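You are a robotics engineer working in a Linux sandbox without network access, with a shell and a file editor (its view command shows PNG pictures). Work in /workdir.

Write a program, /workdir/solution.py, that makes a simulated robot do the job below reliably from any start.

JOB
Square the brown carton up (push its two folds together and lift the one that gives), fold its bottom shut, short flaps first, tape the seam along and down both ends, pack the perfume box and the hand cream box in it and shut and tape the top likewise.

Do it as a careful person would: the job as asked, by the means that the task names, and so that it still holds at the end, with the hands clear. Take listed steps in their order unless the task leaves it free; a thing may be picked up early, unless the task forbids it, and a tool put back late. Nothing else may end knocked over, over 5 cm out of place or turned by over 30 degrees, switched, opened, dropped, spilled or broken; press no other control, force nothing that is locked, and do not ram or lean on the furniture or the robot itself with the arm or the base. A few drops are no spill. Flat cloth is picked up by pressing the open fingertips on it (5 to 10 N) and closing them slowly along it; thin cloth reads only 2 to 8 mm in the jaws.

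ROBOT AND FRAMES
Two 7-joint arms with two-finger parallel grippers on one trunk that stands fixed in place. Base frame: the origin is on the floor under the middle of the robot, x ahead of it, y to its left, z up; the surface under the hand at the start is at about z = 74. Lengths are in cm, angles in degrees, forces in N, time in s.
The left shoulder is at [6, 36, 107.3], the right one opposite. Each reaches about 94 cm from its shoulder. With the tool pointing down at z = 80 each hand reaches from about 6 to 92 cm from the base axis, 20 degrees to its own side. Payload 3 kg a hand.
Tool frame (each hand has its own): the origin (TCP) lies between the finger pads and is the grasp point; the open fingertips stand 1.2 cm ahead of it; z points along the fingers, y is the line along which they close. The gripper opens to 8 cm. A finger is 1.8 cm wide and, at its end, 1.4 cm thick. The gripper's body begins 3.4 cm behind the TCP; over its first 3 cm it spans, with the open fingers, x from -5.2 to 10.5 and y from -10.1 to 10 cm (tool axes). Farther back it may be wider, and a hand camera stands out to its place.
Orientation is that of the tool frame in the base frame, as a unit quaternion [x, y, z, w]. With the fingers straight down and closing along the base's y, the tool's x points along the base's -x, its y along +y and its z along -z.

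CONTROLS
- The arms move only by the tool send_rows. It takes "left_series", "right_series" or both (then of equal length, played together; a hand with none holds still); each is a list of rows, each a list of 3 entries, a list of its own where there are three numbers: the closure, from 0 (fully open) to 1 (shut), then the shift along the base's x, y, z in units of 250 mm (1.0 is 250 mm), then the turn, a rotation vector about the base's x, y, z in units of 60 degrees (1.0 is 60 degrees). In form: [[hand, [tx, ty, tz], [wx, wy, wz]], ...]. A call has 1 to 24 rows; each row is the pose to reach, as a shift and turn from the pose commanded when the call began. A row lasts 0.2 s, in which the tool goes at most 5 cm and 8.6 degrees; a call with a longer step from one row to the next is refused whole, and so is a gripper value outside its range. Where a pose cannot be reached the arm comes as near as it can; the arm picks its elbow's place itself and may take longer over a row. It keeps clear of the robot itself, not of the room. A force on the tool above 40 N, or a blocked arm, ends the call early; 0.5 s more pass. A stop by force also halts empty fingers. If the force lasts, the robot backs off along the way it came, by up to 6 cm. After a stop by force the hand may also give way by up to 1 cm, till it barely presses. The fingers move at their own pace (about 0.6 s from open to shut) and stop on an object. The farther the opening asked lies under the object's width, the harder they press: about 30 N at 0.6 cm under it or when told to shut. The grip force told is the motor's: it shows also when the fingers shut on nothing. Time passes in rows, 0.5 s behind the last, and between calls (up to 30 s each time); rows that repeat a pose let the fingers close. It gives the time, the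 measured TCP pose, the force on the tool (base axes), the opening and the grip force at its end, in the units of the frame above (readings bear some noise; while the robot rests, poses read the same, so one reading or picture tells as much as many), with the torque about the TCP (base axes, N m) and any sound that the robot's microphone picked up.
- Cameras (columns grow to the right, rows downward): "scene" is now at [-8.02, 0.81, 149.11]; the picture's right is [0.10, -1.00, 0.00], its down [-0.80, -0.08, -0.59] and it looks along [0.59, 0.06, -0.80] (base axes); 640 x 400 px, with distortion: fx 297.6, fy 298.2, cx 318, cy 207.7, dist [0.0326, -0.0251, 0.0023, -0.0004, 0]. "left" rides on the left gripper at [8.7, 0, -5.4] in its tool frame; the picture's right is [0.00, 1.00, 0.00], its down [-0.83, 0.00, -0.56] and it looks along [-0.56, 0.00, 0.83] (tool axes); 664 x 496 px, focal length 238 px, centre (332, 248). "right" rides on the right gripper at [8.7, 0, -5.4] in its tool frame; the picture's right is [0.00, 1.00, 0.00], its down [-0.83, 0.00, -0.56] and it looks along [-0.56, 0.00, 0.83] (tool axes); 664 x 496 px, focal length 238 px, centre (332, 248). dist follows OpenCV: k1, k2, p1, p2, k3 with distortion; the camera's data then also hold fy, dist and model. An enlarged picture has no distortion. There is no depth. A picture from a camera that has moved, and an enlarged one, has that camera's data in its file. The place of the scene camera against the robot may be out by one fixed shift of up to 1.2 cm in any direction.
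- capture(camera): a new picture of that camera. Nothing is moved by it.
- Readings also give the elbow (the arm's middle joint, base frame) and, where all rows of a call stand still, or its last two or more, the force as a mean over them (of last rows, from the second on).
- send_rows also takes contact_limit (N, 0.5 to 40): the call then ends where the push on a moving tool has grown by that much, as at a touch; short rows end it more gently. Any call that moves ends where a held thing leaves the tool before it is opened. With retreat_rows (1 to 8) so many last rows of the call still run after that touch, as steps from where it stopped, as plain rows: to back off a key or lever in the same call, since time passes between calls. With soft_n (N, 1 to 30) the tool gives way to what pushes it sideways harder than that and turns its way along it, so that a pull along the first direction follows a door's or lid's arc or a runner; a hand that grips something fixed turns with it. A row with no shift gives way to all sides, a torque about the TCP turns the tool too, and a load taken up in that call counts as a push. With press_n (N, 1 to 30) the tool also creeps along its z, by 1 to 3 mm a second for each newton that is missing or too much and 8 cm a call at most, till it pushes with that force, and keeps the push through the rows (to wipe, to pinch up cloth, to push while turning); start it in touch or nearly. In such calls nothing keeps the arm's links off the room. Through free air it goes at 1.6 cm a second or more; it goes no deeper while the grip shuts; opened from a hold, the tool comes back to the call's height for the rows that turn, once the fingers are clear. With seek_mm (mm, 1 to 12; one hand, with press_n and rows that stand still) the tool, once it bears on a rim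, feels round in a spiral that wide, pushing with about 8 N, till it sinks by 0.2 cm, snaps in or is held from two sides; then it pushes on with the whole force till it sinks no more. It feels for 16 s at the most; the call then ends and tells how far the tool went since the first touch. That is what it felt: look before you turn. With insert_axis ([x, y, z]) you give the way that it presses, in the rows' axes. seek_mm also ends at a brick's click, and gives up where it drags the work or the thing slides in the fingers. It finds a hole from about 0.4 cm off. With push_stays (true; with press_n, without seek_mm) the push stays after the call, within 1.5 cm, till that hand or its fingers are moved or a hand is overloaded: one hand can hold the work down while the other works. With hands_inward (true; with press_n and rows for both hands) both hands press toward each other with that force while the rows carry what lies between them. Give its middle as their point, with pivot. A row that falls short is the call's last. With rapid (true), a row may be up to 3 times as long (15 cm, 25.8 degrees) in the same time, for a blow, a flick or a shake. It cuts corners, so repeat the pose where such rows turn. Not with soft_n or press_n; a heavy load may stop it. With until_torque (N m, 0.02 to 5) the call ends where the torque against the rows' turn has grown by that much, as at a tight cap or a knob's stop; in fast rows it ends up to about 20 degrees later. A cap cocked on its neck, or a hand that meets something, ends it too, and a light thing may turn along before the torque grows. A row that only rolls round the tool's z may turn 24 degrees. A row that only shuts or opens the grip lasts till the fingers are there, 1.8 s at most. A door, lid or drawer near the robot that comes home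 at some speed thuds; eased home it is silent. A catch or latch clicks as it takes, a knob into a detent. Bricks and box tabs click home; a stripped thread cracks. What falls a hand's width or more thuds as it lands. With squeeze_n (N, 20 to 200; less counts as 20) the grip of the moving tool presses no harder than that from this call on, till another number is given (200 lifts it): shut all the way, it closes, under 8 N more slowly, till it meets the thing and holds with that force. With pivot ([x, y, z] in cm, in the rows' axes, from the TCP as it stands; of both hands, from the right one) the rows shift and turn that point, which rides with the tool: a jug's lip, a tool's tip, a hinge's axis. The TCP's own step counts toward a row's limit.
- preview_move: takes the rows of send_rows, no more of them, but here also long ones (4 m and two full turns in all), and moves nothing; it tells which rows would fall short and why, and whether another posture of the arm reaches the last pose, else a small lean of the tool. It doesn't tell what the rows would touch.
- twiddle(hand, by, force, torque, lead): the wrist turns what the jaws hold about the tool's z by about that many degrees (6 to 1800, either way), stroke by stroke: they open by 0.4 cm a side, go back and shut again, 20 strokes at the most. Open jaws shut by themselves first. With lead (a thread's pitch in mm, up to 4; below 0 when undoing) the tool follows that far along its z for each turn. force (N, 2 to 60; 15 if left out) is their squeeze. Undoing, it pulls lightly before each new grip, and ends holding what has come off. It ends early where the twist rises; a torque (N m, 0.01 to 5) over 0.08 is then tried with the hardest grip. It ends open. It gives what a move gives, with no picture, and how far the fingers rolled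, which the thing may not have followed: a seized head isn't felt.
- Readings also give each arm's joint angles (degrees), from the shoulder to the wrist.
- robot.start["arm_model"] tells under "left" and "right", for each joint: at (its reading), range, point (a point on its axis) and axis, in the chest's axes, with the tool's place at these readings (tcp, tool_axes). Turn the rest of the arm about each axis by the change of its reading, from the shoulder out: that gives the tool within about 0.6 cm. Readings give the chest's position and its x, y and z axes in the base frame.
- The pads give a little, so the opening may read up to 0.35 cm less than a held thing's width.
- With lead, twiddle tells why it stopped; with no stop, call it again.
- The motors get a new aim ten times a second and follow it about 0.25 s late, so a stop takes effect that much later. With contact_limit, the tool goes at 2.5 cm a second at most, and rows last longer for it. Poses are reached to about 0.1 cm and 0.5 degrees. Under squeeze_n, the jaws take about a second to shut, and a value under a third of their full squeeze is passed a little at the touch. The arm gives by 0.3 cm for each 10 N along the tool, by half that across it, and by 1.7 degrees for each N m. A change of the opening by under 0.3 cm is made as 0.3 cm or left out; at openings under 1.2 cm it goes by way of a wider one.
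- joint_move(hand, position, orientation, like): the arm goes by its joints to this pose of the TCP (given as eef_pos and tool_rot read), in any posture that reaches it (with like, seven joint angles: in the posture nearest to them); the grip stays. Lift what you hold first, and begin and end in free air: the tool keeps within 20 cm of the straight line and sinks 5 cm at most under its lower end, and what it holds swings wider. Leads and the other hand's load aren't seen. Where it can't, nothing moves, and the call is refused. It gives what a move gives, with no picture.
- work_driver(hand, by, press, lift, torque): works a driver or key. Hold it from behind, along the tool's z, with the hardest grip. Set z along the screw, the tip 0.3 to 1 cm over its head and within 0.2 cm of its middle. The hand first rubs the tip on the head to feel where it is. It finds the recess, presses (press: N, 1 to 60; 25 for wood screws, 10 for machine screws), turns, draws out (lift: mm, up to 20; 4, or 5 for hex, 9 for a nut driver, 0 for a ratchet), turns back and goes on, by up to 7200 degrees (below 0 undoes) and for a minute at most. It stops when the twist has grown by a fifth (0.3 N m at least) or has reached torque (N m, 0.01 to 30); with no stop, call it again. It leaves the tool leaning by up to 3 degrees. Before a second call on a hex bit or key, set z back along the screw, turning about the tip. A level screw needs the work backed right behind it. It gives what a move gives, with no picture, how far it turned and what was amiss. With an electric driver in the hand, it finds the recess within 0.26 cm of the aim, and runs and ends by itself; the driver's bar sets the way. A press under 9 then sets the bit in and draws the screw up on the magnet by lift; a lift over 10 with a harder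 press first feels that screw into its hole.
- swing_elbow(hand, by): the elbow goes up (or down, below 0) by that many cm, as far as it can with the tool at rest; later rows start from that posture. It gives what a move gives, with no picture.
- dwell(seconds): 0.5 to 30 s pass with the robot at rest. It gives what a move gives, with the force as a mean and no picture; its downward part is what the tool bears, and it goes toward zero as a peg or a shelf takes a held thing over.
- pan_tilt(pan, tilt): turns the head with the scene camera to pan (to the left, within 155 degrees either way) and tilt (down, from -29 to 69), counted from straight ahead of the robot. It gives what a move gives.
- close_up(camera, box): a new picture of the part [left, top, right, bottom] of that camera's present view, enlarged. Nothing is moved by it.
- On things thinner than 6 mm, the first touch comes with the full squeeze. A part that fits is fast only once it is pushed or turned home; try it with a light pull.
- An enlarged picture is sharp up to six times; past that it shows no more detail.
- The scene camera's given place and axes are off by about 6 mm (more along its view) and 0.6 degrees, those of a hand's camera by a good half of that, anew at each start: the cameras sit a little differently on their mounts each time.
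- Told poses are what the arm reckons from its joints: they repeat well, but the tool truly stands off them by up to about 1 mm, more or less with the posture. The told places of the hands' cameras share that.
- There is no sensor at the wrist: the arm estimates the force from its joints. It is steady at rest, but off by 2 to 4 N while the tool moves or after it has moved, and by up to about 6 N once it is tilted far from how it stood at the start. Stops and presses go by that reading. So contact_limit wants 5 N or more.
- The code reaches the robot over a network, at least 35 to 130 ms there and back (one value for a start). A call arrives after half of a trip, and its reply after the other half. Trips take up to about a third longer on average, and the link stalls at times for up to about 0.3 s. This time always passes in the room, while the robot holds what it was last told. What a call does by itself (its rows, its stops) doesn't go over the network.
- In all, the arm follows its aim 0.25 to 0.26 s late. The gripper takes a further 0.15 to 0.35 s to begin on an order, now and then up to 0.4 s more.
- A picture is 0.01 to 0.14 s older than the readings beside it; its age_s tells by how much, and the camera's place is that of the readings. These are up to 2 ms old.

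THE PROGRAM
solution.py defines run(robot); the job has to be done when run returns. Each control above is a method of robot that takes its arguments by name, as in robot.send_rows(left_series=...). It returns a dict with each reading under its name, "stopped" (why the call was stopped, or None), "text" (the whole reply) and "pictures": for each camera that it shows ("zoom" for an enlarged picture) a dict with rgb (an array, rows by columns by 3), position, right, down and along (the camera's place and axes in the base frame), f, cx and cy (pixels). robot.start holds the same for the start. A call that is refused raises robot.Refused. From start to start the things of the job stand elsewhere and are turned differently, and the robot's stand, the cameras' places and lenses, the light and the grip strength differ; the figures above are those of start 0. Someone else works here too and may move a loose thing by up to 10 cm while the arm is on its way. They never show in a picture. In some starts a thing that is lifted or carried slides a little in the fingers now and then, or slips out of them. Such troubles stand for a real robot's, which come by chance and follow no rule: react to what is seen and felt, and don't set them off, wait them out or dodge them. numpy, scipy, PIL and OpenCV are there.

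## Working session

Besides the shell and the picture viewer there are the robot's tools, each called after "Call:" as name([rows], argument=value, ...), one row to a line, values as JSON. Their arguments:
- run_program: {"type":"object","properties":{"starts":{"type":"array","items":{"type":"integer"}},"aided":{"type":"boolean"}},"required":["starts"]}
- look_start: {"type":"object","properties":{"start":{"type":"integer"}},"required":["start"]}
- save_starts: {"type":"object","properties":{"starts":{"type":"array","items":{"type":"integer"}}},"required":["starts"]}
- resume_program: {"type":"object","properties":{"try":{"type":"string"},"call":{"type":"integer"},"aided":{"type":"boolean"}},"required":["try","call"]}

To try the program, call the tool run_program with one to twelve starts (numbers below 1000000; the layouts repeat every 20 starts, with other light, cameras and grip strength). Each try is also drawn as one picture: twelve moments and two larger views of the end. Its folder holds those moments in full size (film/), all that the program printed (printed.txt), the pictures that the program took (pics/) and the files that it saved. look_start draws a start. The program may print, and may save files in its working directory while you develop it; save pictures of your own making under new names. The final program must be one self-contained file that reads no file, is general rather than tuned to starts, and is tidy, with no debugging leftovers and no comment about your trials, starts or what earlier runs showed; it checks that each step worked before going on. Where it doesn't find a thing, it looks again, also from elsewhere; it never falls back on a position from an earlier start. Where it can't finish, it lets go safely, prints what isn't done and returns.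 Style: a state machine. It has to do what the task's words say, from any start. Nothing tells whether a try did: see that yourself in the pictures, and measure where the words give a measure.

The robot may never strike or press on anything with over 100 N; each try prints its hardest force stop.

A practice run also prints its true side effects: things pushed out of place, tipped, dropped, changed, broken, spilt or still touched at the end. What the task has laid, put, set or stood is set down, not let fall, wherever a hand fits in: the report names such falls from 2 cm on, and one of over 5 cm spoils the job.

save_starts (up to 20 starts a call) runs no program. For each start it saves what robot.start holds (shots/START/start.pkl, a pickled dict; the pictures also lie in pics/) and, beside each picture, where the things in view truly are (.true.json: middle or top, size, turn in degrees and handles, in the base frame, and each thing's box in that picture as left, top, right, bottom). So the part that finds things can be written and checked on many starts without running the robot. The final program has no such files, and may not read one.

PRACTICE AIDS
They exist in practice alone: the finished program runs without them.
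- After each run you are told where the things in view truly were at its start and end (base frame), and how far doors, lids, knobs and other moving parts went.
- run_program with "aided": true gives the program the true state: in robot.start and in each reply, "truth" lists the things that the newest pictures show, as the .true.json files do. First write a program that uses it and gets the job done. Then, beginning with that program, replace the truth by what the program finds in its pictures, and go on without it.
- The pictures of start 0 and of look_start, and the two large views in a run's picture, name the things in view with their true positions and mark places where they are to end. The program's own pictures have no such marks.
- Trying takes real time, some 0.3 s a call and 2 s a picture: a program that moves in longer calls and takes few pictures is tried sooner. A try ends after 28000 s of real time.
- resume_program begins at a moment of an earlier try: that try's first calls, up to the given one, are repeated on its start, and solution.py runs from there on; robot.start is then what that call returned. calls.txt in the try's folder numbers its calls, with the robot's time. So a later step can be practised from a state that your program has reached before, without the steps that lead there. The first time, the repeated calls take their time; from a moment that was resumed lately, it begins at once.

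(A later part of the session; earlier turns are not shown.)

```bash
cd /workdir; cat dev/src/20_vision.py
```

```text
# ---------------------------------------------------------------- what things look like
# A model is a list of convex solids, each given by points in the frame of the thing's spot.

def block(xs, ys, zs):
    return np.array([[x, y, z] for x in xs for y in ys for z in zs], float)


def flat_model():
    return [block(np.linspace(-FLAT_HALF, FLAT_HALF, 21), (-OPEN_END, OPEN_END), (0.2, 1.05))]


def tube_model(angle=90.0):
    """The carton lying on a long wall, its short walls standing at this angle."""
    wall = block((-HALF_LENGTH, HALF_LENGTH), (-OPEN_END, OPEN_END), [0])
    rise = heading(angle) * (WIDTH + CARD)
    return [np.vstack([wall, wall + [rise[0], 0, rise[1] + CARD]])]


def flap_points(outward, angle, radii, sideways, middle):
    """Points on the outer face of an upper flap; outward is its wall's direction from the middle."""
    half, wall = (HALF_WIDTH, LONG_WALL) if outward % 180 else (HALF_LENGTH, SHORT_WALL)
    points = block([CARD / 2], sideways, radii) @ turn(Y, -angle).T + [half - CARD / 2, 0, middle + wall / 2]
    return points @ turn(Z, outward).T


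def carton_model(stance, short, long):
    """The carton with the flaps of its upper end leaning inward by these angles."""
    if stance == 'flat':
        return flat_model()
    if stance == 'lying':
        return tube_model()
    if stance == 'on end':
        return [block((-SHUT_END, OPEN_END - 0.2), (-HALF_WIDTH, HALF_WIDTH), (0, 2 * HALF_LENGTH))]
    middle = MIDDLE_HEIGHT[stance]
    solids = [block((-HALF_LENGTH, HALF_LENGTH), (-HALF_WIDTH, HALF_WIDTH), (0, middle + SHORT_WALL / 2 + 0.2))]
    for outward, angle, half in ((0, short, WIDTH / 2), (180, short, WIDTH / 2),
                                 (90, long, LENGTH / 2), (270, long, LENGTH / 2)):
        solids.append(flap_points(outward, angle, (-0.3, FLAP), (-half, half), middle))
    return solids


def handle_points():
    return block(np.linspace(*GUN_HANDLE_X, 9), GUN_GRIP[1] + np.array([-1.12, 1.12]), (-1.15, 1.15))


def gun_model(side=1):
    """The tape gun on the table; side -1 is with its other face up."""
    roll = [GUN_ROLL + heading(a) * GUN_ROLL_RADIUS + Z * z for a in range(0, 360, 15) for z in (-2.4, 2.4)]
    return [np.array(points) * [1, side, 1] + Z * GUN_HEIGHT / 2 for points in (roll, handle_points())]


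def box_model(size, floor):
    length, width, height = size
    return [block(np.linspace(-length / 2, length / 2, 7), (-width / 2, width / 2), (floor, floor + height))]


def placed(model, spot):
    R = turn(Z, spot.yaw)
    return [points @ R.T + spot.at() for points in model]


# Ranges of log(R / G) and log(G / B), counted from those of the bare table.
COLOURS = {'table': [(-0.035, 0.03, -0.1, 0.1)],
           'wood': [(-0.04, 0.07, -0.15, 0.15)],
           'card': [(0.075, 0.27, -0.12, 0.3)],
           'tape': [(0.15, 0.6, 0.33, 2.0)],
           'handle': [(0.5, 3.0, -0.7, 0.3)],
           'paper': [(-0.2, -0.045, -0.35, -0.03)],
           'perfume box': [(-0.04, 0.45, -1.6, -0.25)],
           'hand cream box': [(-1.0, -0.19, -0.3, 0.05)]}
COLOURS['carton'] = COLOURS['card'] + COLOURS['tape']
COLOURS['gun'] = COLOURS['handle'] + COLOURS['tape']


# ---------------------------------------------------------------- pictures

class View:
    """One picture without distortion, with its camera and its colours."""

    def __init__(self, picture, tint=(0.0, 0.0), shift=0.0):
        self.position = picture['position'] + shift
        self.axes = np.column_stack([picture[axis] for axis in ('right', 'down', 'along')])
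        self.focal, self.centre = picture['f'], np.array([picture['cx'], picture['cy']])
        logs = np.log(cv2.GaussianBlur(picture['rgb'].astype(np.float32), (0, 0), 1.2) + 2)
        self.light, self.chroma, self.tint = logs[..., 1], logs[..., :2] - logs[..., 1:], tint

    def mask(self, colour):
        red, yellow = np.moveaxis(self.chroma - self.tint, -1, 0)
        return np.any([(a < red) & (red < b) & (c < yellow) & (yellow < d) for a, b, c, d in COLOURS[colour]], 0)

    def pixels(self, points):
        """Where the points appear, and which of them lie before the camera."""
        local = (points - self.position) @ self.axes
        return self.centre + self.focal * local[..., :2] / np.maximum(local[..., 2:], 0.5), local[..., 2] > 0.5

    def sample(self, image, points):
        """The image's values at the points; nan where they are out of view."""
        pixels, before = self.pixels(points)
        column, row = np.moveaxis(np.rint(pixels).astype(int), -1, 0)
        seen = before & (column >= 0) & (column < image.shape[1]) & (row >= 0) & (row < image.shape[0])
        values = image[row * seen, column * seen].astype(float)
        values[~seen] = np.nan
        return values

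    def share(self, colour, points):
        return np.mean(self.sample(self.mask(colour), points) == 1)

    def silhouette(self, solids):
        canvas = np.zeros(self.light.shape, np.uint8)
        for points in solids:
            pixels, before = self.pixels(points)
            if before.sum() > 2:
                cv2.fillConvexPoly(canvas, cv2.convexHull(np.int32(pixels[before] * 16)), 1, shift=4)
        return canvas


def climb(merit, start, steps, levels):
    """The values near start with the highest merit, found by steps that halve."""
    best, top = np.array(start, float), merit(start)
    ways = np.array(list(itertools.product((0, 1, -1), repeat=len(steps))))[1:]
    for level in range(levels):
        gained = True
        while gained:
            gained = False
            for move in ways * steps / 2 ** level:
                value = merit(best + move)
                if value > top:
                    best, top, gained = best + move, value, True
    return best


class Match:
    """How well the silhouettes of models cover one colour in some views."""

    def __init__(self, views, colour):
        self.views, self.masks = views, [view.mask(colour) for view in views]
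        self.bare = [view.mask('wood') for view in views]
        self.scores = [np.where(mask, 1, np.where(bare, -1, -0.5)).astype(np.float32)
                       for mask, bare in zip(self.masks, self.bare)]

    def merit(self, solids):
        return sum(cv2.sumElems(cv2.copyTo(score, view.silhouette(solids)))[0]
                   for view, score in zip(self.views, self.scores))

    def faults(self, solids):
        """The shares of the silhouettes that lack the colour, that show wood, and of their rims that have it."""
        counts = np.zeros(5)
        for view, mask, bare in zip(self.views, self.masks, self.bare):
            inside = view.silhouette(solids)
            width = 2 * int(0.04 * math.sqrt(inside.sum())) + 3
            rim = cv2.dilate(inside, np.ones((width, width), np.uint8)) > inside
            counts += [inside.sum(), (inside > mask).sum(), (inside & bare).sum(), rim.sum(), (rim & mask).sum()]
        area, lacking, wood, rim, spilt = counts + 1
        return lacking / area, wood / area, spilt / rim

    def accepts(self, solids):
        lacking, wood, spilt = self.faults(solids)
        return lacking < 0.5 and wood < 0.14 and spilt < 0.4

    def fit(self, model, guesses):
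        """The spot near one of the guesses at which the model matches best."""
        def merit(values):
            return self.merit(placed(model, Spot(*values)))
        rough = [climb(merit, guess, (2, 2, 8), 2) for guess in guesses]
        return Spot(*climb(merit, max(rough, key=merit), (1, 1, 4), 5))


# ---------------------------------------------------------------- reading the table

SCENE_BOX = np.array([0, 0, 640, 400])
CELL = 0.5
PLAN = np.stack(np.meshgrid(np.arange(15, 130, CELL), np.arange(-95, 55, CELL), [TABLE], indexing='ij'), -1)[:, :, 0]


def commonest_tint(view):
    """The colour of the bare table: the commonest one on its plane."""
    chroma = view.sample(view.chroma, PLAN[40:180, 40:-30]).reshape(-1, 2)
    counts, reds, yellows = np.histogram2d(*chroma[~np.isnan(chroma[:, 0])].T, 200, [(-0.4, 0.6), (-0.25, 0.75)])
    red, yellow = np.unravel_index(cv2.GaussianBlur(counts, (0, 0), 3).argmax(), counts.shape)
    return np.array([reds[red:red + 2].mean(), yellows[yellow:yellow + 2].mean()])


def patches(view, colour, height=0.0, within=True, gap=1):
    """The largest connected patches of a colour on the table's plan, across gaps of so many cells."""
    mask = ((view.sample(view.mask(colour), PLAN + Z * height) == 1) & within).astype(np.uint8)
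    for operation, size in ((cv2.MORPH_CLOSE, gap), (cv2.MORPH_OPEN, 3)):
        mask = cv2.morphologyEx(mask, operation, np.ones((size, size)))
    _, labels, stats, _ = cv2.connectedComponentsWithStats(mask)
    return [labels == label for label in 1 + np.argsort(-stats[1:, cv2.CC_STAT_AREA])[:3]]


def table_top(view):
    """How far ahead the table top begins, past its dark front face, and the plan's cells that it covers."""
    wood = patches(view, 'wood')
    if not wood:
        raise Trouble('the table is not in view')
    strip = PLAN[:, np.abs(PLAN[0, :, 1]) < 36]
    covered = (view.sample(view.mask('wood') | view.mask('card'), strip) == 1).mean(1) > 0.6
    first = np.convolve(covered, np.ones(12), 'valid').argmax()
    light = np.median(np.nan_to_num(view.sample(view.light, strip[first:first + 16])), 1)
    edge = strip[first + 1 + np.argmax(light[2:] - light[:-2]), 0, 0]
    hull = cv2.convexHull(cv2.findNonZero(wood[0].astype(np.uint8)))
    return edge, (cv2.fillConvexPoly(np.zeros(PLAN.shape[:2], np.uint8), hull, 1) > 0) & (PLAN[..., 0] > edge - 1)


def leaflet_foot(view, top, edge):
    """The middle of the standing leaflet's front edge, facing away from the robot."""
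    found = patches(view, 'paper', within=top & np.all(np.abs(PLAN - [edge + 52, -15, TABLE]) < [15, 38, 1], -1), gap=9)
    if not found:
        return None
    columns = np.flatnonzero(found[0].any(0))
    foot = PLAN[found[0].argmax(0)[columns], columns]
    foot = foot[len(foot) // 4:-len(foot) // 4]
    slope, offset = theilslopes(foot[:, 0], foot[:, 1], method='joint')[:2]
    y = foot[:, 1].mean()
    return Spot(offset + slope * y, y, -math.degrees(math.atan(slope)))


def slot_contrast(view, flat):
    """How clearly the slots between the flaps show where they lie if the short wall is on the left."""
    lines = np.array([[flat.at(WIDTH - FLAT_HALF + along, across, TABLE + 1.0)
                       for across in np.r_[-11.5:-5.5:0.25, 5.5:11.5:0.25]] for along in np.arange(-1.5, 1.6, 0.1)])
    light = np.nan_to_num(view.sample(view.light, lines)).mean(1)
    return np.median(light) - light.min()
```

```bash
cd /workdir; cat dev/src/30_poses.py dev/src/35_eyes.py
```

```text
# ---------------------------------------------------------------- where the hands go

def drag_pose(hand, middle, line_yaw, height):
    """Shut fingers on the flat carton, on either side of a middle point, cameras outward."""
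    outward = line_yaw + (180 if hand == 'left' else 0)
    p = middle + heading(outward) * 10
    to_shoulder = np.append(SHOULDER[hand][:2] - p[:2], 0)
    R = tool(outward, yaw_of(to_shoulder), float(np.clip(3 * (np.linalg.norm(to_shoulder) - 75), 0, 20)))
    return Pose(np.array([p[0], p[1], TABLE + height]) - R[:, 2] * TIP, R)


def fold_pose(hand, flat, along, height, lean=6.0):
    """The inner edge of the shut fingertips in a fold; along counts from the flat carton's left fold."""
    outward = flat.yaw + (180 if hand == 'left' else 0)
    R = tool(flat.yaw - 180, outward, lean)
    return Pose(flat.at(along - FLAT_HALF, 0, TABLE + height) - R @ [PAD * SIDE[hand], 0, TIP], R)


class Tumble(namedtuple('Tumble', 'half near far half_height side height roll dip')):
    """A quarter turn of the carton, pinched between both hands; its near face goes up.

    half: half the distance between the pinched walls. near, far, half_height: the carton's outline
    round its middle, seen along the pinch. side, height: where the fingers touch, toward the robot
    and up from the middle. roll, dip: how the hands are turned at first and how far they point down.
    """
    CLOSURE = 0.625

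    def pose(self, hand, start, end, share, gap, lift):
        """start and end are spots whose yaw points from the left hand to the right one."""
        spot = start.toward(end, share)
        axis, near = spot.along, -spot.across
        tip = turn(axis, -90 * share)
        foot = min((tip @ (near * a + Z * b))[2] for a in (self.near, -self.far)
                   for b in (-self.half_height[0], self.half_height[1]))
        outward = spot.yaw + (180 if hand == 'left' else 0)
        R = turn(axis, self.roll) @ tool(outward + 180, outward, 90 - self.dip)
        p = heading(outward) * (self.half + gap) + near * self.side + Z * self.height - R @ [PAD, 0, TIP]
        return Pose(spot.at(z=TABLE - foot + lift) + tip @ p, tip @ R)


STAND_UP = Tumble(HALF_LENGTH + 0.05, OPEN_END, OPEN_END, (HALF_WIDTH, HALF_WIDTH), 1.2, 3.4, 30, 7)
ONTO_END = Tumble(HALF_WIDTH, HALF_LENGTH, HALF_LENGTH, (OPEN_END, SHUT_END), 4.5, 1.5, 30, 10)
ONTO_BOTTOM = Tumble(HALF_WIDTH, OPEN_END, SHUT_END, (HALF_LENGTH, HALF_LENGTH), 4.2, 5.0, 90, 15)


def flap_pose(hinge, outward, angle, radius, gap, R, edges, face=1):
    """Fingertip edges against a flap that leans inward by angle: on its outer face (1) or inner (-1)."""
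    c, s = math.cos(math.radians(angle)), math.sin(math.radians(angle))
    along, normal = Z * c - heading(outward) * s, face * (heading(outward) * c + Z * s)
    edges = np.array(edges) @ R.T
    return Pose(hinge + along * (radius - edges.mean(0) @ along)
                + normal * (CARD / 2 + gap - (edges @ normal).min()), R)


def short_flap_pose(hand, spot, middle, angle, gap=0.0, radius=None):
    """The inner finger of an open hand on a short flap; middle is the height of the walls' middle."""
    outward = spot.yaw + (180 if hand == 'left' else 0)
    hinge = spot.at(SIDE[hand] * (LENGTH + CARD) / 2, 0, middle + SHORT_WALL / 2)
    radius = radius or np.interp(angle, [0, 70, 135], [5.5, 4.5, 3.6])
    edges = [[0, SIDE[hand] * y, TIP] for y in (4.0, 5.4)]
    return flap_pose(hinge, outward, angle, radius, gap, tool(spot.yaw - 90, outward, 15), edges)


def long_flap_pose(hand, spot, middle, angle, gap=0.0, radius=None, face=1):
    """Both fingers of an open hand on a long flap."""
    outward = spot.yaw + 90 * SIDE[hand]
    hinge = spot.at(0, SIDE[hand] * (WIDTH + CARD) / 2, middle + LONG_WALL / 2)
    radius = radius or np.interp(angle, [0, 90], [5.5, 4.4])
    for lean in range(25 if face > 0 else 15, -1, -1):
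        pose = flap_pose(hinge, outward, angle, radius, gap, tool(outward, outward, lean),
                         [[-PAD, 0, TIP], [PAD, 0, TIP]], face)
        if in_reach(hand, pose):
            break
    return pose


def holding_pose(spot, along, z, lean):
    """The open left hand with a finger on each long flap, its lowest edge at z."""
    R = tool(spot.yaw - 25, spot.yaw - 25, lean)
    p = spot.at(along) - R[:, 2] * TIP
    return Pose(np.array([p[0], p[1], z - (R @ [PAD, 0, TIP])[2]]), R)


def gun_grip_pose(gun):
    return Pose(gun.at(*GUN_GRIP[:2], TABLE + GUN_HEIGHT / 2), tool(gun.yaw + 180))


def gun_raising(gun, seam_yaw):
    """Poses that tip the gun up over its nose, so that the grip never bears it level, and face it along the seam."""
    start, poses = gun_grip_pose(gun).p, []
    for share in np.linspace(0, 1, 19):
        pitch = math.radians(90 * share)
        height = (GUN_ROLLER[0] + GUN_ROLLER_RADIUS - GUN_GRIP[0]) * math.sin(pitch) + GUN_HEIGHT / 2 * math.cos(pitch)
        p = [start[0] - max(0, start[0] - 52) * share, start[1], TABLE + height + 0.3 + 4 * share ** 3]
        yaw = gun.yaw + (seam_yaw - 270 - gun.yaw) * share
        poses.append(Pose(np.array(p), turn(Z, yaw) @ turn(Y, 90 * share) @ tool(180)))
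    return poses


def gun_axes(spot, angle):
    """The gun's axes over the seam; angle is that of its nose below the way along the seam."""
    c, s = math.cos(math.radians(angle)), math.sin(math.radians(angle))
    return np.column_stack([c * spot.along - s * Z, -s * spot.along - c * Z, spot.across])


def roller_pose(spot, along, z, angle):
    """The right hand's pose that puts the gun's roller at this place over the seam."""
    axes = gun_axes(spot, angle)
    return Pose(spot.at(along, 0, z) + axes @ (GUN_GRIP - GUN_ROLLER), axes @ tool(180))


def roller_place(pose):
    return pose.p + pose.R @ tool(180).T @ (GUN_ROLLER - GUN_GRIP)


def box_pose(box, top):
    """The left hand on a box's sides, camera toward the box's yaw and tilted up to clear the carton's rim."""
    return Pose(box.at(0.6, 0, top - 0.8), tool(box.yaw, box.yaw + 180, 18))


# ---------------------------------------------------------------- room on the table

def hand_points():
    fingers = [[x, y, z] for x in (-0.9, 0.9) for y in (-1.6, 0, 1.6) for z in (TIP, -1.5)]
    body = [[x, y, z] for x in (-1.9, 1.9) for y in np.linspace(-10.1, 10.1, 7) for z in (-3.4, -7, -11)]
    blocks = [[x, y, z] for x in (-5.3, 7.3, 10.8) for y in (-2, 2) for z in (-4.8, -8.5)]
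    wrist = [heading(a) * r + Z * z for a in range(0, 360, 45) for r, z in ((4.4, -11), (4.6, -16), (5.6, -21))]
    return np.array(fingers + body + blocks + wrist, float)


HAND_POINTS = hand_points()
Obstacle = namedtuple('Obstacle', 'spot half radius height')


def points_of(poses):
    return np.vstack([HAND_POINTS @ R.T + p for p, R in poses])


def outline(spot, half_along, half_across):
    steps = np.linspace(-1, 1, 13)
    rim = [(a, b) for a in steps for b in (-1, 1)] + [(a, b) for a in (-1, 1) for b in steps]
    return np.array([spot.at(a * half_along, b * half_across) for a, b in rim])


class Room:
    """What stands on the table, and where the carton can be worked on."""

    def __init__(self, edge, leaflet, goods, gun):
        self.edge = edge
        first, second = goods.values()
        tray = Spot((first.x + second.x) / 2, (first.y + second.y) / 2, yaw_of(first.at() - second.at()))
        self.obstacles = [Obstacle(tray, np.array(TRAY_SIZE[:2]) / 2, 0, TRAY_SIZE[2] + 1.5)]
        self.obstacles += [Obstacle(goods[name], np.array(size[:2]) / 2, 0, TRAY_FLOOR - TABLE + size[2])
                           for name, size in GOODS.items()]
        self.obstacles += [Obstacle(gun.moved(*GUN_ROLL[:2]), (0, 0), GUN_ROLL_RADIUS, GUN_HEIGHT),
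                           Obstacle(gun.moved(10.5, -3, -29), (4, 0), 2.2, GUN_HEIGHT),
                           Obstacle(gun.moved(-8.9, GUN_GRIP[1]), (6.4, 0), 1.2, 4.2),
                           Obstacle(leaflet.moved(8), (8, 21), 0, 26)]

    def clearance(self, points):
        """The least distance of these points (..., n, 3) from anything on the table."""
        least = np.inf
        for spot, half, radius, height in self.obstacles:
            local = (points - spot.at()) @ np.column_stack([spot.along, spot.across])
            beside = np.linalg.norm(np.maximum(np.abs(local) - half, 0), axis=-1) - radius
            above = points[..., 2] - TABLE - height
            distance = np.where(np.maximum(beside, above) < 0, np.maximum(beside, above),
                                np.hypot(np.maximum(beside, 0), np.maximum(above, 0)))
            least = np.minimum(least, distance.min(-1))
        return least

    def roomiest(self, points, wish, xs, ys, enough=2.5, pull=0.05):
        """The place for points (given round the origin) that has room and lies near the wished one."""
        grid = np.array([[x, y, 0] for x in xs for y in ys], float)
        room = np.minimum(self.clearance(grid[:, None] + points), enough)
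        return grid[np.argmax(room - pull * np.linalg.norm(grid[:, :2] - wish[:2], axis=1)), :2]

    def station(self):
        """Where the carton stands while it is closed, turned over and packed."""
        x = max(53.0, self.edge + 11)
        line = Spot(0, 0, FOLD_YAW)
        poses = [STAND_UP.pose(hand, line, line, 1, gap, 0) for hand in HANDS for gap in (0, 2.5)]
        poses += [short_flap_pose(hand, line, TABLE + SHUT_END, 160) for hand in HANDS]
        poses += [ONTO_BOTTOM.pose(hand, Spot(0, 0, 273), Spot(0, 0, 285), share, gap, 0)
                  for hand in HANDS for share in (0, 1) for gap in (0, 2.5)]
        points = np.vstack([points_of(poses)] + [outline(Spot(0, 0, yaw), HALF_LENGTH + 1, HALF_WIDTH + 1)
                                                 for yaw in (195, 220, 245)])
        return Spot(*self.roomiest(points, (x, -13), [x], np.arange(-15, -8.9)), FOLD_YAW)

    def squaring_points(self, flat):
        tube = flat.moved(TUBE_SHIFT)
        poses = [fold_pose('left', flat, -FOLD_GAP, 0.35), fold_pose('left', flat, 11, 1.1, 28),
                 fold_pose('right', flat, 2 * FLAT_HALF + FOLD_GAP, 0.9)]
        poses += [STAND_UP.pose(hand, tube, tube, 0, gap, 0) for hand in HANDS for gap in (0, 3)]
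        return np.vstack([points_of(poses), outline(flat, FLAT_HALF, OPEN_END)])

    def squaring_spot(self, station):
        """Where the flat carton should lie so that the hands can open it and pick it up."""
        xs, ys = np.arange(max(self.edge + 9, 43), max(self.edge + 14, 65)), np.arange(-25, -3.9)
        spots = [Spot(*self.roomiest(self.squaring_points(Spot(0, 0, yaw)), station, xs, ys), yaw)
                 for yaw in (250, 260, 270, 280)]
        return max(spots, key=lambda spot: min(self.clearance(self.squaring_points(spot)), 2.5)
                   - 0.05 * spot.distance(station) - 0.02 * abs(spot.yaw - 268))

    def drag_path(self, start, goal):
        """Spots through which the flat carton can be slid and turned to its goal."""
        count = max(2, math.ceil(abs(goal.yaw - start.yaw) / 10))
        path = [start]
        for share in np.arange(count) / count:
            wish = start.toward(goal, share)
            if share == 0 and abs(goal.yaw - start.yaw) < 15:
                continue
            xs = [x for x in np.arange(-8, 8.1) + path[-1].x if self.edge + 9 < x] or [self.edge + 10]
            points = outline(Spot(0, 0, wish.yaw), FLAT_HALF, OPEN_END)
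            path.append(Spot(*self.roomiest(points, wish, xs, np.arange(-8, 8.1) + path[-1].y, 2.0), wish.yaw))
        return path + [goal]


FOLD_YAW = 245.0        # the carton's direction while its short flaps are folded and while it is packed
FOLD_GAP = 1.3          # how far outside the flat carton's folds the fingers come down
TUBE_SHIFT = 4.5        # how far the middle moves to the right when the flat carton is opened


# ---------------------------------------------------------------- looking

Sight = namedtuple('Sight', 'kind spot view')


class Eyes:
    """Takes the pictures and finds the things in them."""

    def __init__(self, robot):
        self.robot = robot
        self.head = robot.start['head pan, tilt']
        self.tints, self.shift = {}, np.zeros(3)
        self.overview, self.top = None, True

    def take(self, camera, points=None):
        """A new view; that of the scene camera is enlarged round the points, if any are given."""
        if camera in HANDS:
            view = View(self.robot.capture(camera=camera)['pictures'][camera])
        else:
            box = SCENE_BOX
            if points is not None:
                pixels = self.overview.pixels(points)[0]
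                box = np.r_[np.clip(pixels.min(0) - 40, 0, box[2:] - 80), np.clip(pixels.max(0) + 40, 80, box[2:])]
            picture = self.robot.close_up(camera=camera, box=[int(v) for v in box])['pictures']['zoom']
            view = View(picture, shift=self.shift)
        if camera not in self.tints:
            self.tints[camera] = commonest_tint(view)
        view.tint = self.tints[camera]
        return view

    def lookouts(self):
        """Views of the whole table from one place after another."""
        for camera in ('scene',) + HANDS:
            yield self.take(camera)
        pan, tilt = self.head
        for aside in (-30, 30):
            self.robot.pan_tilt(pan=pan + aside, tilt=tilt)
            view = self.take('scene')
            self.robot.pan_tilt(pan=pan, tilt=tilt)
            yield view

    def table(self):
        """The table's near edge and the leaflet's foot."""
        self.tints.clear()
        self.overview = self.take('scene')
        self.hand_views = [self.take(hand) for hand in HANDS]
        edge, self.top = table_top(self.overview)
        return edge, leaflet_foot(self.overview, self.top, edge)

    def best(self, views, colour, models, guesses):
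        """Which of the models matches best, and where; None if none does."""
        match = Match(views, colour)
        spots = {kind: match.fit(model, guesses[kind]) for kind, model in models.items() if guesses[kind]}
        solids = {kind: placed(models[kind], spot) for kind, spot in spots.items()}
        kind = max(solids, key=lambda kind: match.merit(solids[kind]), default=None)
        return Sight(kind, spots[kind], views[0]) if solids and match.accepts(solids[kind]) else None

    def search(self, name, colour, models, yaws):
        """Find a thing anywhere on the table, in any of its models and near any of the yaws."""
        for view in self.lookouts():
            guesses = {kind: [Spot(*PLAN[patch].mean(0)[:2], yaw) for yaw in yaws
                              for patch in patches(view, colour, np.vstack(model)[:, 2].mean(), self.top)]
                       for kind, model in models.items()}
            sight = self.best([view], colour, models, guesses)
            if sight:
                return sight
        raise Trouble('the %s is nowhere to be seen' % name)

    def near(self, views, colour, model, guess):
        """Where a thing is that was last known at the guess; None if it isn't thereabouts."""
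        sight = self.best(views, colour, {0: model}, {0: [guess]})
        return sight and sight.spot

    def flat(self):
        """Find the flat carton; its spot points from the short wall on top toward the long one."""
        rough = self.search('carton', 'card', {0: flat_model()}, range(0, 180, 30)).spot
        view = self.take('scene', outline(rough, FLAT_HALF, OPEN_END))
        spot = self.near([view], 'card', flat_model(), rough) or rough
        return max(spot, spot.moved(yaw=180), key=lambda spot: slot_contrast(view, spot)), view

    def flat_from_hands(self, guess):
        return self.near([self.take(hand) for hand in HANDS], 'card', flat_model(), guess)

    def calibrate(self, true, seen, doubt):
        """Correct the scene camera's place by a thing whose true place is known, unless they differ too much."""
        if not (true and seen and true.near(seen, doubt, 6)):
            return np.zeros(3)
        self.shift = self.shift + true.at() - seen.at()
        return true.at() - seen.at()

    def gun(self):
        return self.search('tape gun', 'gun', {side: gun_model(side) for side in (1, -1)}, range(0, 360, 30))

    def box(self, name):
        """Find a box, lying on its broad or its narrow side."""
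        length, width, height = GOODS[name]
        models = {size: box_model(size, TRAY_FLOOR - TABLE) for size in ((length, width, height), (length, height, width))}
        rough = self.search(name, name, models, range(0, 180, 45))
        view = self.take('scene', outline(rough.spot, 1, 1))
        return self.best([view], name, models, {size: [rough.spot] for size in models}) or rough

    def carton(self, expected):
        """Which of the expected stages the carton is in, and where; each is given with its likely spot."""
        models = {stage: carton_model(*stage[:3]) for stage in expected}
        view = self.take('scene', np.vstack([np.vstack(placed(models[stage], spot)) for stage, spot in expected.items()]))
        guesses = {stage: [spot.moved(yaw=yaw) for yaw in (0, -30, 30)] for stage, spot in expected.items()}
        yaws = [spot.yaw + yaw for spot in expected.values() for yaw in (0, -45, 45)]
        return self.best([view], 'carton', models, guesses) or self.search('carton', 'carton', models, yaws)


def wall_angle(view, tube):
    """The angle at which the lying carton's short walls stand, and its spot."""
    match = Match([view], 'carton')

    def merit(values):
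        return match.merit(placed(tube_model(values[3]), Spot(*values[:3])))
    *spot, angle = max((climb(merit, [*tube, angle], (1, 1, 3, 6), 4) for angle in (30, 60, 90)), key=merit)
    return angle, Spot(*spot)


def short_flap_angles(view, spot, middle):
    """Where the lit side edges of the folded short flaps stand out against the far wall's inside."""
    angles, found = np.arange(40, 115, 2), []
    for outward in (0, 180):
        def contrast(angle):
            side = (WIDTH / 2 - 0.3) * (1 if outward == 0 else -1)
            edge = placed([flap_points(outward, angle, np.linspace(3, 7, 12), [side], middle)], spot)[0]
            return np.nanmean(view.sample(view.light, edge - 0.5 * spot.across) - view.sample(view.light, edge + 0.5 * Z))
        contrasts = np.array([contrast(angle) for angle in angles])
        found.append(angles[contrasts > 0.8 * contrasts.max()].mean())
    return found


def tape_points(spot, top):
    """Points that the tape must cover: on the seam, the near wall and the far wall."""
    sides = (-0.5, 0, 0.5)
    seam = [spot.at(along, across, top) for along in np.linspace(-10, 10, 21) for across in sides]
    near, far = ([spot.at(end * HALF_LENGTH, across, top - depth) for depth in np.linspace(1.3, 3.3, 7)
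                  for across in sides] for end in (1, -1))
    return np.array(seam), np.array(near), np.array(far)
```

```bash
cd /workdir; cat dev/src/40_job.py; cat dev/src/dev_tail.py dev/src/truth_eyes.py dev/build_truth.sh; cat dev/v.py
```

```text
# ---------------------------------------------------------------- the job

class Job:
    """Each state is a method that returns the next state."""

    def __init__(self, robot):
        self.arms = Arms(robot)
        self.eyes = Eyes(robot, self.arms)
        self.carton = self.room = self.station = self.gun = None
        self.stance = 'flat'
        self.packed = []

    def run(self):
        state = self.survey
        while state:
            state = state()

    @property
    def middle(self):
        """The height of the middle of the walls."""
        return TABLE + (OPEN_END if self.stance == 'bottom up' else SHUT_END)

    @property
    def tape_yaw(self):
        return float(np.interp(self.station.x, [53, 65], [205, 192]))

    def look(self, flaps):
        self.arms.park()
        self.carton = self.eyes.carton(self.stance, flaps, self.carton)

    # ---- opening the flat carton

    def survey(self):
        self.arms.park()
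        edge, leaflet, self.goods, self.gun, self.carton = self.eyes.survey()
        self.room = Room(edge, leaflet, self.goods, self.gun)
        self.station = self.room.station()
        return self.place_flat

    def place_flat(self):
        """Press on the flat carton with both hands and slide it to where it can be opened."""
        arms, goal = self.arms, self.room.squaring_spot(self.station)
        flat = self.carton = self.carton.facing(goal.yaw, 360)
        if flat.near(goal, 2.5, 5) and self.room.clearance(self.room.squaring_points(flat)) > min(
                1.0, self.room.clearance(self.room.squaring_points(goal)) - 0.7):
            return self.square
        path = [spot for spot in self.room.drag_path(flat, goal) if abs(spot.yaw - flat.yaw) < 72]
        line = 270 - (path[-1].yaw - flat.yaw) / 2
        offset = turn(Z, -flat.yaw) @ heading(line - 90) * 4

        def pose(hand, spot, height):
            return drag_pose(hand, spot.at(*offset[:2]), line + spot.yaw - flat.yaw, height)
        arms.closure = {hand: 1.0 for hand in HANDS}
        arms.both(pose, [(flat, 22), (flat, 9)])
        self.carton = self.eyes.flat_from_hands(flat)
        if not self.carton.near(flat, 2, 5):
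            return self.place_flat
        arms.both(pose, [(flat, 1.9)])
        arms.both(pose, [(flat, 1.3)], step=0.3, hold=6, press_n=7)
        sunk = {hand: pose(hand, flat, 0).p[2] - arms.aim[hand].p[2] for hand in HANDS}
        arms.both(lambda hand, spot: pose(hand, spot, -sunk[hand]), [(spot,) for spot in path],
                  step=1.2, hold=1, press_n=7)
        arms.both(pose, [(path[-1], 9)])
        arms.sync()
        self.carton = self.eyes.flat_from_hands(path[-1].moved(*(self.carton.at() - flat.at()) @ turn(Z, flat.yaw)[:, :2]))
        return self.place_flat

    def square(self):
        """Push the folds together, lift the right one, and bend the walls past square so that they stay."""
        arms, flat = self.arms, self.carton

        def left(along, height=0.35, lean=6.0):
            return fold_pose('left', flat, along, height, lean)

        def right(angle, shift=0.0):
            arc = heading(angle) * WIDTH
            return fold_pose('right', flat, LENGTH + arc[0] + shift, CARD + arc[1])
        arms.closure = {hand: 1.0 for hand in HANDS}

        def outside(*lifts):
            return {'left': [left(-FOLD_GAP).up(lift) for lift in lifts],
                    'right': [right(2, FOLD_GAP).up(lift) for lift in lifts]}
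        arms.play(outside(20, 8))
        self.carton = self.eyes.flat_from_hands(flat)
        if not self.carton.near(flat, 1, 2):
            return self.place_flat
        flat = self.carton
        arms.sync()
        arms.play(outside(8, 1.5))
        arms.play(outside(0), step=0.4, hold=2)
        self.eyes.note('down')
        arms.play({'left': [left(0.7)], 'right': [right(2, -0.7)]}, step=0.3, hold=3)
        self.eyes.note('squeezed')
        angles = [3, 4, 6, 8, 10, 13, 16, 20, 25, 30, 35, 40]
        bites = np.interp(angles, [2, 8, 20, 35], [0.7, 0.6, 0.15, 0.0])
        arms.play({'left': [left(bite) for bite in bites],
                   'right': [right(angle, -bite) for angle, bite in zip(angles, bites)]}, hold=1)
        self.eyes.note('opened 40')
        angles = np.linspace(42, 84, 22)
        slides = np.interp(angles, [42, 46, 72], [0.3, 1, 11])
        heights = np.interp(angles, [40, 44], [0.35, 1.1])
        leans = np.interp(angles, [50, 62, 84], [6, 12, 28])
        arms.play({'left': [left(*way) for way in zip(slides, heights, leans)],
                   'right': [right(*way) for way in zip(angles, slides)]}, hold=2)
        self.eyes.note('opened 84')
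        arms.move('right', [arms.aim['right'].up(-0.35)], hold=2, brace=True)
        arms.move('left', [arms.aim['left'].by(3 * Z - 2 * flat.along)], step=1, brace=True)
        arms.move('left', [left(-3, 18, 0)], hold=2, brace=True)
        arms.sync('right')
        start = arms.aim['right']
        arms.move('right', [start.by(right(angle).p - right(86).p) for angle in np.linspace(86, 130, 22)],
                  hold=2, press_n=14)
        self.eyes.note('overfolded')
        arms.call('dwell', seconds=14)
        arms.sync('right')
        start = arms.aim['right']
        arms.move('right', [start.by(right(angle).p - right(132).p).up((132 - angle) * 0.04)
                            for angle in np.linspace(130, 90, 15)], hold=1)
        arms.move('right', [arms.aim['right'].up(6)])
        self.stance, self.carton = 'lying', flat.moved(TUBE_SHIFT)
        self.look((0, 0))
        return self.stand_up

    # ---- turning the carton

    def tumble(self, tumble, start, end):
        arms = self.arms

        def pose(hand, share, gap, lift):
            return tumble.pose(hand, start, end, share, gap, lift)
        arms.closure = {hand: Tumble.CLOSURE for hand in HANDS}
        arms.both(pose, [(0, 6, 12), (0, 2.5, 0)])
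        self.eyes.note('beside')
        arms.sync()
        arms.both(pose, [(0, -0.3, 0)], step=0.5, hold=3)
        self.eyes.note('pinched')
        arms.both(pose, [(share, -0.3, 1.2) for share in np.linspace(0, 1, 19)], step=1.5, hold=2)
        self.eyes.note('turned')
        arms.both(pose, [(1, -0.3, 0.1)], step=0.4, hold=2)
        arms.both(pose, [(1, 2, 0.1)], step=0.5)
        arms.both(pose, [(1, 5, 12)])

    def stand_up(self):
        """Stand the open tube on its top flaps."""
        goal = self.station._replace(yaw=float(np.interp(self.station.x, [53, 62], [FOLD_YAW, 262])))
        self.tumble(STAND_UP, self.carton, goal)
        self.stance, self.carton = 'bottom up', goal
        self.look((0, 0))
        return self.fold_short_flaps

    def turn_onto_end(self):
        goal = self.station._replace(yaw=183.0)
        self.tumble(ONTO_END, self.carton.moved(yaw=90), goal.moved(yaw=90))
        self.stance, self.carton = 'on end', goal
        self.look((0, 0))
        return self.turn_onto_bottom

    def turn_onto_bottom(self):
        goal = self.station._replace(yaw=195.0)
        self.tumble(ONTO_BOTTOM, self.carton.moved(yaw=90), goal.moved(yaw=90))
        self.stance, self.carton = 'upright', goal
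        self.look((0, 0))
        return self.open_top

    def swivel(self, goal, flap_angle):
        """Take the carton between the hands by its long flaps and turn it on the table."""
        arms, start = self.arms, self.carton

        def pose(hand, spot, *way):
            return long_flap_pose(hand, spot, self.middle, *way)
        arms.closure = {hand: 0.0 for hand in HANDS}
        arms.both(lambda hand: Pose(start.at(0, 17 * SIDE[hand], 107), tool(180 if hand == 'left' else 260)), [()])
        arms.both(pose, [(start, flap_angle, 3, 12), (start, flap_angle, 2.5)])
        arms.both(pose, [(start, angle) for angle in np.linspace(flap_angle, 12, 6)], step=1.5)
        arms.both(pose, [(start.toward(goal, share), 12) for share in np.linspace(0, 1, 13)], step=1.5, hold=1)
        self.carton = goal
        self.eyes.note('swivelled')

    # ---- closing an end

    def fold_short_flaps(self):
        """Fold both short flaps far past level and hold them there, so that they stay down."""
        arms = self.arms

        def pose(hand, *way):
            return short_flap_pose(hand, self.carton, self.middle, *way)
        arms.closure = {hand: 0.0 for hand in HANDS}
        arms.both(pose, [(0, 2.5, 13), (0, 2.5)])
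        arms.both(pose, [(angle,) for angle in range(0, 161, 5)], hold=2)
        self.eyes.note('short over')
        arms.call('dwell', seconds=6)
        arms.both(pose, [(angle,) for angle in range(160, 55, -10)] + [(60, 1, 4.5)])
        self.look((90, 0 if self.stance == 'bottom up' else -47))
        return self.fold_long_flaps

    def fold_long_flaps(self):
        arms = self.arms
        self.swivel(self.station._replace(yaw=self.tape_yaw), 0 if self.stance == 'bottom up' else -50)

        def pose(hand, *way):
            return long_flap_pose(hand, self.carton, self.middle, *way)
        arms.both(pose, [(angle, -0.5 * angle / 90) for angle in range(18, 91, 6)], hold=12)
        self.eyes.note('long shut')
        arms.both(pose, [(angle, 0.2) for angle in (80, 65, 50, 35)] + [(30, 3, 7)])
        self.look((90, 49))
        return self.take_gun

    def take_gun(self):
        arms = self.arms
        arms.closure['right'] = 0.2
        arms.move('right', [gun_grip_pose(self.gun).up(height) for height in (25, 9)])
        self.gun = self.eyes.gun_from_hand(self.gun)
        grip = gun_grip_pose(self.gun)
        arms.move('right', [grip.up(4), grip], hold=1)
        arms.grip('right', 1.0, squeeze_n=200)
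        self.eyes.held_gun('gripped')
        arms.move('right', gun_raising(self.gun, self.carton.yaw), step=2)
        self.eyes.held_gun('raised')
        return self.tape

    def press_flaps(self, along, lean, approach):
        """The left hand comes down on both long flaps and keeps pressing."""
        top = self.middle + SHUT_END
        pose = holding_pose(self.carton, along, top, lean)
        self.arms.closure['left'] = 0.0
        self.arms.move('left', [pose.up(approach + 4).by(-16 * self.carton.across), pose.up(approach)])
        self.arms.move('left', [pose.up(-0.1)], step=0.8)
        self.arms.move('left', [self.arms.aim['left']], hold=8, press_n=18, push_stays=True)

    def release_flaps(self):
        lifted = self.arms.aim['left'].up(5)
        self.arms.move('left', [lifted, lifted.up(3).by(-22 * self.carton.across)], brace=True)

    def tape(self):
        """Roll the tape up the far wall, along the seam and down the near wall, and cut it."""
        arms, spot, top = self.arms, self.carton, self.middle + SHUT_END
        reach = HALF_LENGTH + GUN_ROLLER_RADIUS

        def pose(along, height, angle):
            return roller_pose(spot, along, top + height, angle)

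        def roll(ways, step=0.5):
            arms.move('right', [pose(*way) for way in ways], step=step, hold=2)
            self.eyes.note('rolled %.1f %.1f' % ways[-1][:2], spot, top)

        def roller():
            offset = roller_place(arms.pose('right')) - spot.at(z=top)
            return offset @ spot.along, offset[2]
        ready = pose(-reach - 4, 2, 98)
        arms.move('right', [arms.aim['right'].at_height(ready.p[2]), ready.by(12 * spot.across), ready,
                            pose(-reach - 2.5, -5.5, 98)])
        self.press_flaps(7.5, 12, 7)
        arms.sync('right')
        self.eyes.held_gun('ready')
        self.eyes.note('free', spot, top)
        far, near = -reach, reach
        roll([(far + 1.2, -5.5, 98)], step=0.3)
        roll([(far + 1.2, -3.5, 98)])
        roll([(far + 1.2, -1.3, 98), (far + 0.9, 0.5, 98), (far + 1.1, 1.6, 98), (far + 1.9, 1.9, 98)])
        arms.touch('right', -Z, 1.8)
        level = roller()[1]
        self.eyes.note('top', spot, top)
        roll([(far + 1.9, level - 0.12, 98), (-5, level - 0.12, 98)])
        self.release_flaps()
        roll([(0, level - 0.17, 108), (5, level - 0.25, 120), (9, level - 0.3, 130)], step=1)
        self.press_flaps(-6, 0, 5)
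        roll([(near - 1.6, level - 0.25, 136), (near - 0.8, level - 0.2, 139), (near + 0.6, level - 0.5, 140),
              (near + 1.1, -0.5, 140), (near + 1.1, -1.8, 140)])
        roll([(near - 0.5, -1.8, 140)], step=0.25)
        arms.heard('snap')
        roll([(near - 0.5, -5.5, 140)])
        for angle, bite in ((134, 0.5), (129, 0.45), (124, 0.2), (119, -0.05)):
            roll([(near - bite, -5.5, angle)])
            if arms.heard('snap'):
                break
        arms.move('right', [pose(near + 4, -5.5, 125)], step=1)
        self.release_flaps()
        return self.return_gun

    def return_gun(self):
        arms, spot, top = self.arms, self.carton, self.middle + SHUT_END
        lowering = gun_raising(self.gun, spot.yaw)[::-1]
        away = roller_pose(spot, 16, top + 2, 100)
        arms.move('right', [away, away.by(14 * spot.across - 6 * spot.along), lowering[0].up(6), lowering[0]])
        self.eyes.held_gun('back')
        arms.move('right', lowering, step=2)
        arms.touch('right', -Z, 0.8, step=0.1)
        self.eyes.note('gun down')
        arms.grip('right', 0.2)
        arms.move('right', [arms.aim['right'].up(9)])
        self.gun = self.eyes.gun_from_hand(self.gun)
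        self.look('taped')
        end = -HALF_LENGTH - 4.5
        arms.move('left', [Pose(spot.at(end, -8, top + 14), tool(spot.yaw - 150)), Pose(spot.at(end, 0, top + 5), tool(spot.yaw - 180))])
        self.eyes.far_tail(spot, top)
        arms.park('left')
        return self.turn_onto_end if self.stance == 'bottom up' else None

    # ---- packing

    def open_top(self):
        """Turn the carton to the left arm and bend its long flaps outward to make room for the hand."""
        arms = self.arms
        self.swivel(self.station, 0)
        arms.both(lambda hand, *way: long_flap_pose(hand, self.carton, self.middle, *way), [(0, 2), (0, 2, 11)])

        def pose(hand, angle, gap=0.0, radius=5.5):
            return long_flap_pose(hand, self.carton, self.middle, angle, gap, radius, face=-1)
        arms.both(pose, [(0, 1.2, 11), (0, 1.2)])
        arms.both(pose, [(angle,) for angle in np.linspace(0, -95, 17)], hold=5)
        arms.both(pose, [(angle, 0.2) for angle in np.linspace(-95, -35, 5)] + [(-20, 0, 12)])
        self.look((0, -47))
        return self.pack

    def pack(self):
        """Lay the next box across the middle of the carton, where the short flaps sweep past it."""
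        arms = self.arms
        name = next(name for name in GOODS if name not in self.packed)
        length, width, height = GOODS[name]
        box, top = self.goods[name].facing(75), TRAY_FLOOR + height
        opened = 1 - (width + 2.4) / 8
        arms.swing('left', box_pose(box, top).at_height(101), [8.0, 12.0, 8.0, 115.0, -5.0, 55.0, box.yaw - 165])
        arms.closure['left'] = opened
        arms.move('left', [box_pose(box, top).up(9)])
        box = self.eyes.box_from_hand(name, box)
        arms.move('left', [box_pose(box, top).up(3), box_pose(box, top)], hold=1)
        arms.grip('left', 1.0, squeeze_n=20)
        self.eyes.note('box gripped')
        arms.move('left', [box_pose(box, top).up(3)], step=1)
        arms.move('left', [box_pose(box, top).at_height(99)])
        place = self.carton.moved(yaw=-270)
        top = TABLE + CARD + sum(GOODS[other][2] for other in self.packed) + height
        arms.move('left', [box_pose(place, top).at_height(99)])
        self.eyes.held_box(name)
        arms.sync('left')
        goal = box_pose(place, top)
        arms.move('left', [goal.at_height(96), goal.up(1)], step=1.5)
        arms.move('left', [goal.up(0.3)], step=0.3, hold=1)
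        self.eyes.note('box set')
        arms.grip('left', opened)
        arms.move('left', [goal.at_height(97)], step=2)
        self.eyes.packed_box(name)
        self.packed.append(name)
        self.look((0, -47))
        return self.pack if len(self.packed) < len(GOODS) else self.fold_short_flaps


def run(robot):
    Job(robot).run()


def run(robot):
    job=Job(robot); state=job.survey
    call=job.arms.call; ext=[0,0,0]
    def watched(control,**k):
        try: return call(control,**k)
        finally:
            r=job.arms.reply; ext[0]=max(ext[0],r['left_elbow'][1]); ext[1]=min(ext[1],r['right_elbow'][1]); ext[2]+=1
    job.arms.call=watched
    try:
        while state:
            name=state.__name__; log('STATE',name,job.station and f1(job.station)); state=state(); log('  elbows',name,ext[:2]); ext[:2]=0,0
        print('finished')
    except Exception as e:
        job.eyes.note('FAILED'); log(traceback.format_exc()); log(job.arms.reply['text']); print('FAILED in',name,repr(e)[:200])


import pickle, traceback
EDGES={0:31,1:50.5,2:39,3:27,4:40,5:30,6:30,7:40,8:31,9:35,10:39,11:40,12:40,13:30,14:31,15:26,16:36,17:30,18:26,19:31}
GUNX={0:52.4,1:72.1,2:61.9,3:47.6,4:60.7,5:49.8,6:50.8,9:54.2,10:59.5,11:60.3,12:58.6,13:52.6,14:52.8,15:44.9,16:55.6,17:49.5,18:45.5}
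LOG=open('log.txt','w',buffering=1)
def log(*a): print(*a,file=LOG)
def f1(v): return '['+' '.join('%.1f'%x for x in v)+']'
def true_carton(T,stance):
    """spot from whichever wall is listed"""
    P=lambda n:T.get('brown carton'+n)
    if stance=='flat':
        t=P('') or P(' inside')
        if t is None: return None
        c=np.array(t['centre']) if 'centre' in t else np.array(t['top'])+4.3*heading(t['yaw']+90)
        return Spot(c[0],c[1],t['yaw']).moved(7.5)
    pairs=[(P(' left wall'),P(' right wall'),0),(P(''),P(' back wall'),90)]
    if stance=='lying' and P(''): return Spot(*P('')['centre'][:2],P('')['yaw'])
    if stance=='on end': pairs=pairs[1:]
    for a,b,o in pairs:
        if a and b:
            a,b=np.array(a['centre']),np.array(b['centre']); return Spot(*((a+b)/2)[:2],yaw_of(b-a)+o)
class Eyes:
    def __init__(s,robot,arms): s.robot=robot; s.arms=arms; s.n=0; s.T={t['name']:t for t in robot.start.get('truth',[])}; s.cam=robot.start['pictures'].get('scene'); s.stance='flat'
    def keep(s,r,label,**kw):
        s.now={t['name']:t for t in r.get('truth',[])}; s.T.update(s.now); s.n+=1
        for k,p in r['pictures'].items():
            p=dict(p); p['png']=cv2.imencode('.png',p.pop('rgb'))[1]
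            pickle.dump(dict(pic=p,truth=s.now,label=label,cam=k,poses={h:tuple(s.arms.pose(h)) for h in HANDS},open={h:s.arms.opening(h) for h in HANDS},**kw),open('%02d_%s_%s.pkl'%(s.n,label,k),'wb'))
    def zoom(s,P,half,label,**kw):
        if s.cam is None: s.cam=s.robot.capture(camera='scene')['pictures']['scene']
        c=s.cam; d=P-c['position']; z=d@c['along']; q=np.array([c['cx']+c['f']*(d@c['right'])/z,c['cy']+c['f']*(d@c['down'])/z]); w=half*c['f']/z
        s.keep(s.robot.close_up(camera='scene',box=[int(max(0,q[0]-w)),int(max(0,q[1]-w*.75)),int(min(640,q[0]+w)),int(min(400,q[1]+w*.75))]),label,**kw)
    def spot(s,n): t=s.T[n]; return Spot(*t['centre'][:2],t['yaw'])
    def angles(s): return ' '.join(sorted(''.join(w[0] if w!='back' else 'K' for w in n.split()[2:])+'=%.0f'%t['now'] for n,t in s.now.items() if 'now' in t and abs(t['now'])>0.9))
    def survey(s):
        s.keep(s.robot.capture(camera='scene'),'survey'); s.zoom(np.array([55,-12,74.]),62,'surveyz')
        gun=s.spot('red tape gun'); edge=min(GUNX,key=lambda k:abs(GUNX[k]-gun.x)); edge=EDGES[edge] if abs(GUNX[edge]-gun.x)<.11 else gun.x-20.5
        L=s.spot('carton leaflet') if 'carton leaflet' in s.T else Spot(edge+59,-18,-90)
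        out=edge,L.moved(yaw=90).facing(0).moved(-9.7),{n:s.spot(n) for n in GOODS},gun,true_carton(s.T,'flat'); log('survey',out); return out
    def flat_from_hands(s,guess):
        for h in HANDS: s.keep(s.robot.capture(camera=h),'flat',guess=tuple(guess))
        if not true_carton(s.now,'flat'): s.zoom(guess.at(),30,'flatz')
        t=(true_carton(s.now,'flat') or true_carton(s.T,'flat')).facing(guess.yaw,360); log('flat',f1(guess),'true',f1(t),s.angles()); s.note('hover'); return t
    def carton(s,stance,flaps,guess):
        s.stance=stance; s.zoom(guess.at(z=84),27,'carton',stance=stance,flaps=flaps,guess=tuple(guess)); t=true_carton(s.now,stance)
        log('CARTON',stance,flaps,f1(guess),'true',t and f1(t.facing(guess.yaw)),s.angles(),[(f1(s.now[n]['centre']),s.now[n]['yaw'],s.now[n]['tilt']) for n in GOODS if n in s.now and stance=='upright'])
        s.note('parked')
        if t and not t.facing(guess.yaw).near(guess,0.8,2): log('  OFF'); return t.facing(guess.yaw)
        return guess
    def gun_from_hand(s,guess):
        s.keep(s.robot.capture(camera='right'),'gun',guess=tuple(guess)); t=s.spot('red tape gun'); log('gun',f1(guess),'true',f1(t),'red tape gun' in s.now); return t
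    def box_from_hand(s,name,guess):
        s.keep(s.robot.capture(camera='left'),'box',guess=tuple(guess),name=name); t=s.spot(name).facing(guess.yaw); log(name,f1(guess),'true',f1(t)); return t
    def far_tail(s,spot,top): s.keep(s.robot.capture(camera='left'),'tail',guess=tuple(spot),top=top)
    def held_gun(s,tag):
        s.keep(s.robot.capture(camera='right'),'heldgun',tag=tag); t=s.now.get('red tape gun'); P=s.arms.pose('right')
        log('heldgun',tag,s.arms.reply['right_gripper_force'],t and (f1(P.R.T@(t['centre']-P.p)),t['yaw'],t['tilt'])); s.note(tag)
    def held_box(s,name): s.keep(s.robot.capture(camera='left'),'held',name=name); log('held',s.now.get(name)); s.note('over')
    def packed_box(s,name): s.keep(s.robot.capture(camera='left'),'packed',name=name); log('packed',s.now.get(name))
    def note(s,tag,spot=None,top=None):
        a=s.arms; o=[]
        for h in HANDS: o.append('%s %s e%s F%s w%.2f J%s'%(h[0],f1(a.pose(h).p),f1(a.pose(h).p-a.aim[h].p),f1(a.force(h)),a.opening(h),[round(x) for x in a.reply[h+'_joint angles']]))
        if spot: q=roller_place(a.pose('right'))-spot.at(z=top); o.append('ROLLER %.2f %.2f %.2f Ft %.1f %s'%(q@spot.along,q@spot.across,q[2],a.force('right')@spot.along,set(a.sounds.split())))
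        log('  ','t=%.0f'%a.reply['time'],tag,' | '.join(o).replace(', ',','))
cd /workdir/dev/src; cat 10_base.py 30_poses.py 40_job.py truth_eyes.py dev_tail.py > /workdir/solution.py; python3 -m py_compile /workdir/solution.py
import sys,time; sys.path.insert(0,'/workdir/dev')
from data import *
for f in ('10_base','20_vision','30_poses','35_eyes'): exec(open('/workdir/dev/src/%s.py'%f).read())
exec(open('/workdir/dev/src_aided/truth_eyes.py').read().split('class Eyes')[0].replace("LOG=open('log.txt','w',buffering=1)",""))
def mode_tint(v,pts):
    c=v.sample(v.chroma,pts).reshape(-1,2); c=c[~np.isnan(c[:,0])]
    H,a,b=np.histogram2d(*c.T,bins=200,range=[[-.5,.5],[-.25,.75]]); H=cv2.GaussianBlur(H,(0,0),3); i,j=np.unravel_index(H.argmax(),H.shape); return np.array([a[i],b[j]])+.0025
GRID=np.stack(np.meshgrid(np.arange(20,115,.5),np.arange(-85,50,.5),[74.],indexing='ij'),-1)[:,:,0]
def draw(v,solids,rgb):
    im=rgb.copy(); c,_=cv2.findContours(v.silhouette(solids),cv2.RETR_LIST,cv2.CHAIN_APPROX_NONE); cv2.drawContours(im,c,-1,(0,255,0),1); return im
def rundirs(runs): return sorted(d for r in runs.split('|') for d in glob.glob('/workdir/runs/'+r))
def scene_tint(d): return mode_tint(View(load(glob.glob(d+'/*surveyz_zoom.pkl')[0])['pic']),GRID)
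import json
def shot(k):
    s=pickle.load(open('/workdir/shots/%d/start.pkl'%k,'rb')); p=dict(s['pictures']['scene']); K=np.array([[p['f'],0,p['cx']],[0,p['fy'],p['cy']],[0,0,1]]); K2=K.copy(); K2[1,1]=p['f']
    p['rgb']=cv2.undistort(p['rgb'],K,np.array(p['dist']),None,K2); T={}
    for f in glob.glob('/workdir/shots/%d/pics/*.true.json'%k):
        d=json.load(open(f)); T.update({t['name']:t for t in (d if isinstance(d,list) else d['things'])})
    return p,s,T
def hand_tint(rd,h): return commonest_tint(View(shot(int(rd.split('start')[1]))[1]['pictures'][h]))
def tints(rd):
    o={h:hand_tint(rd,h) for h in HANDS}; o['zoom']=scene_tint(rd); return o
```

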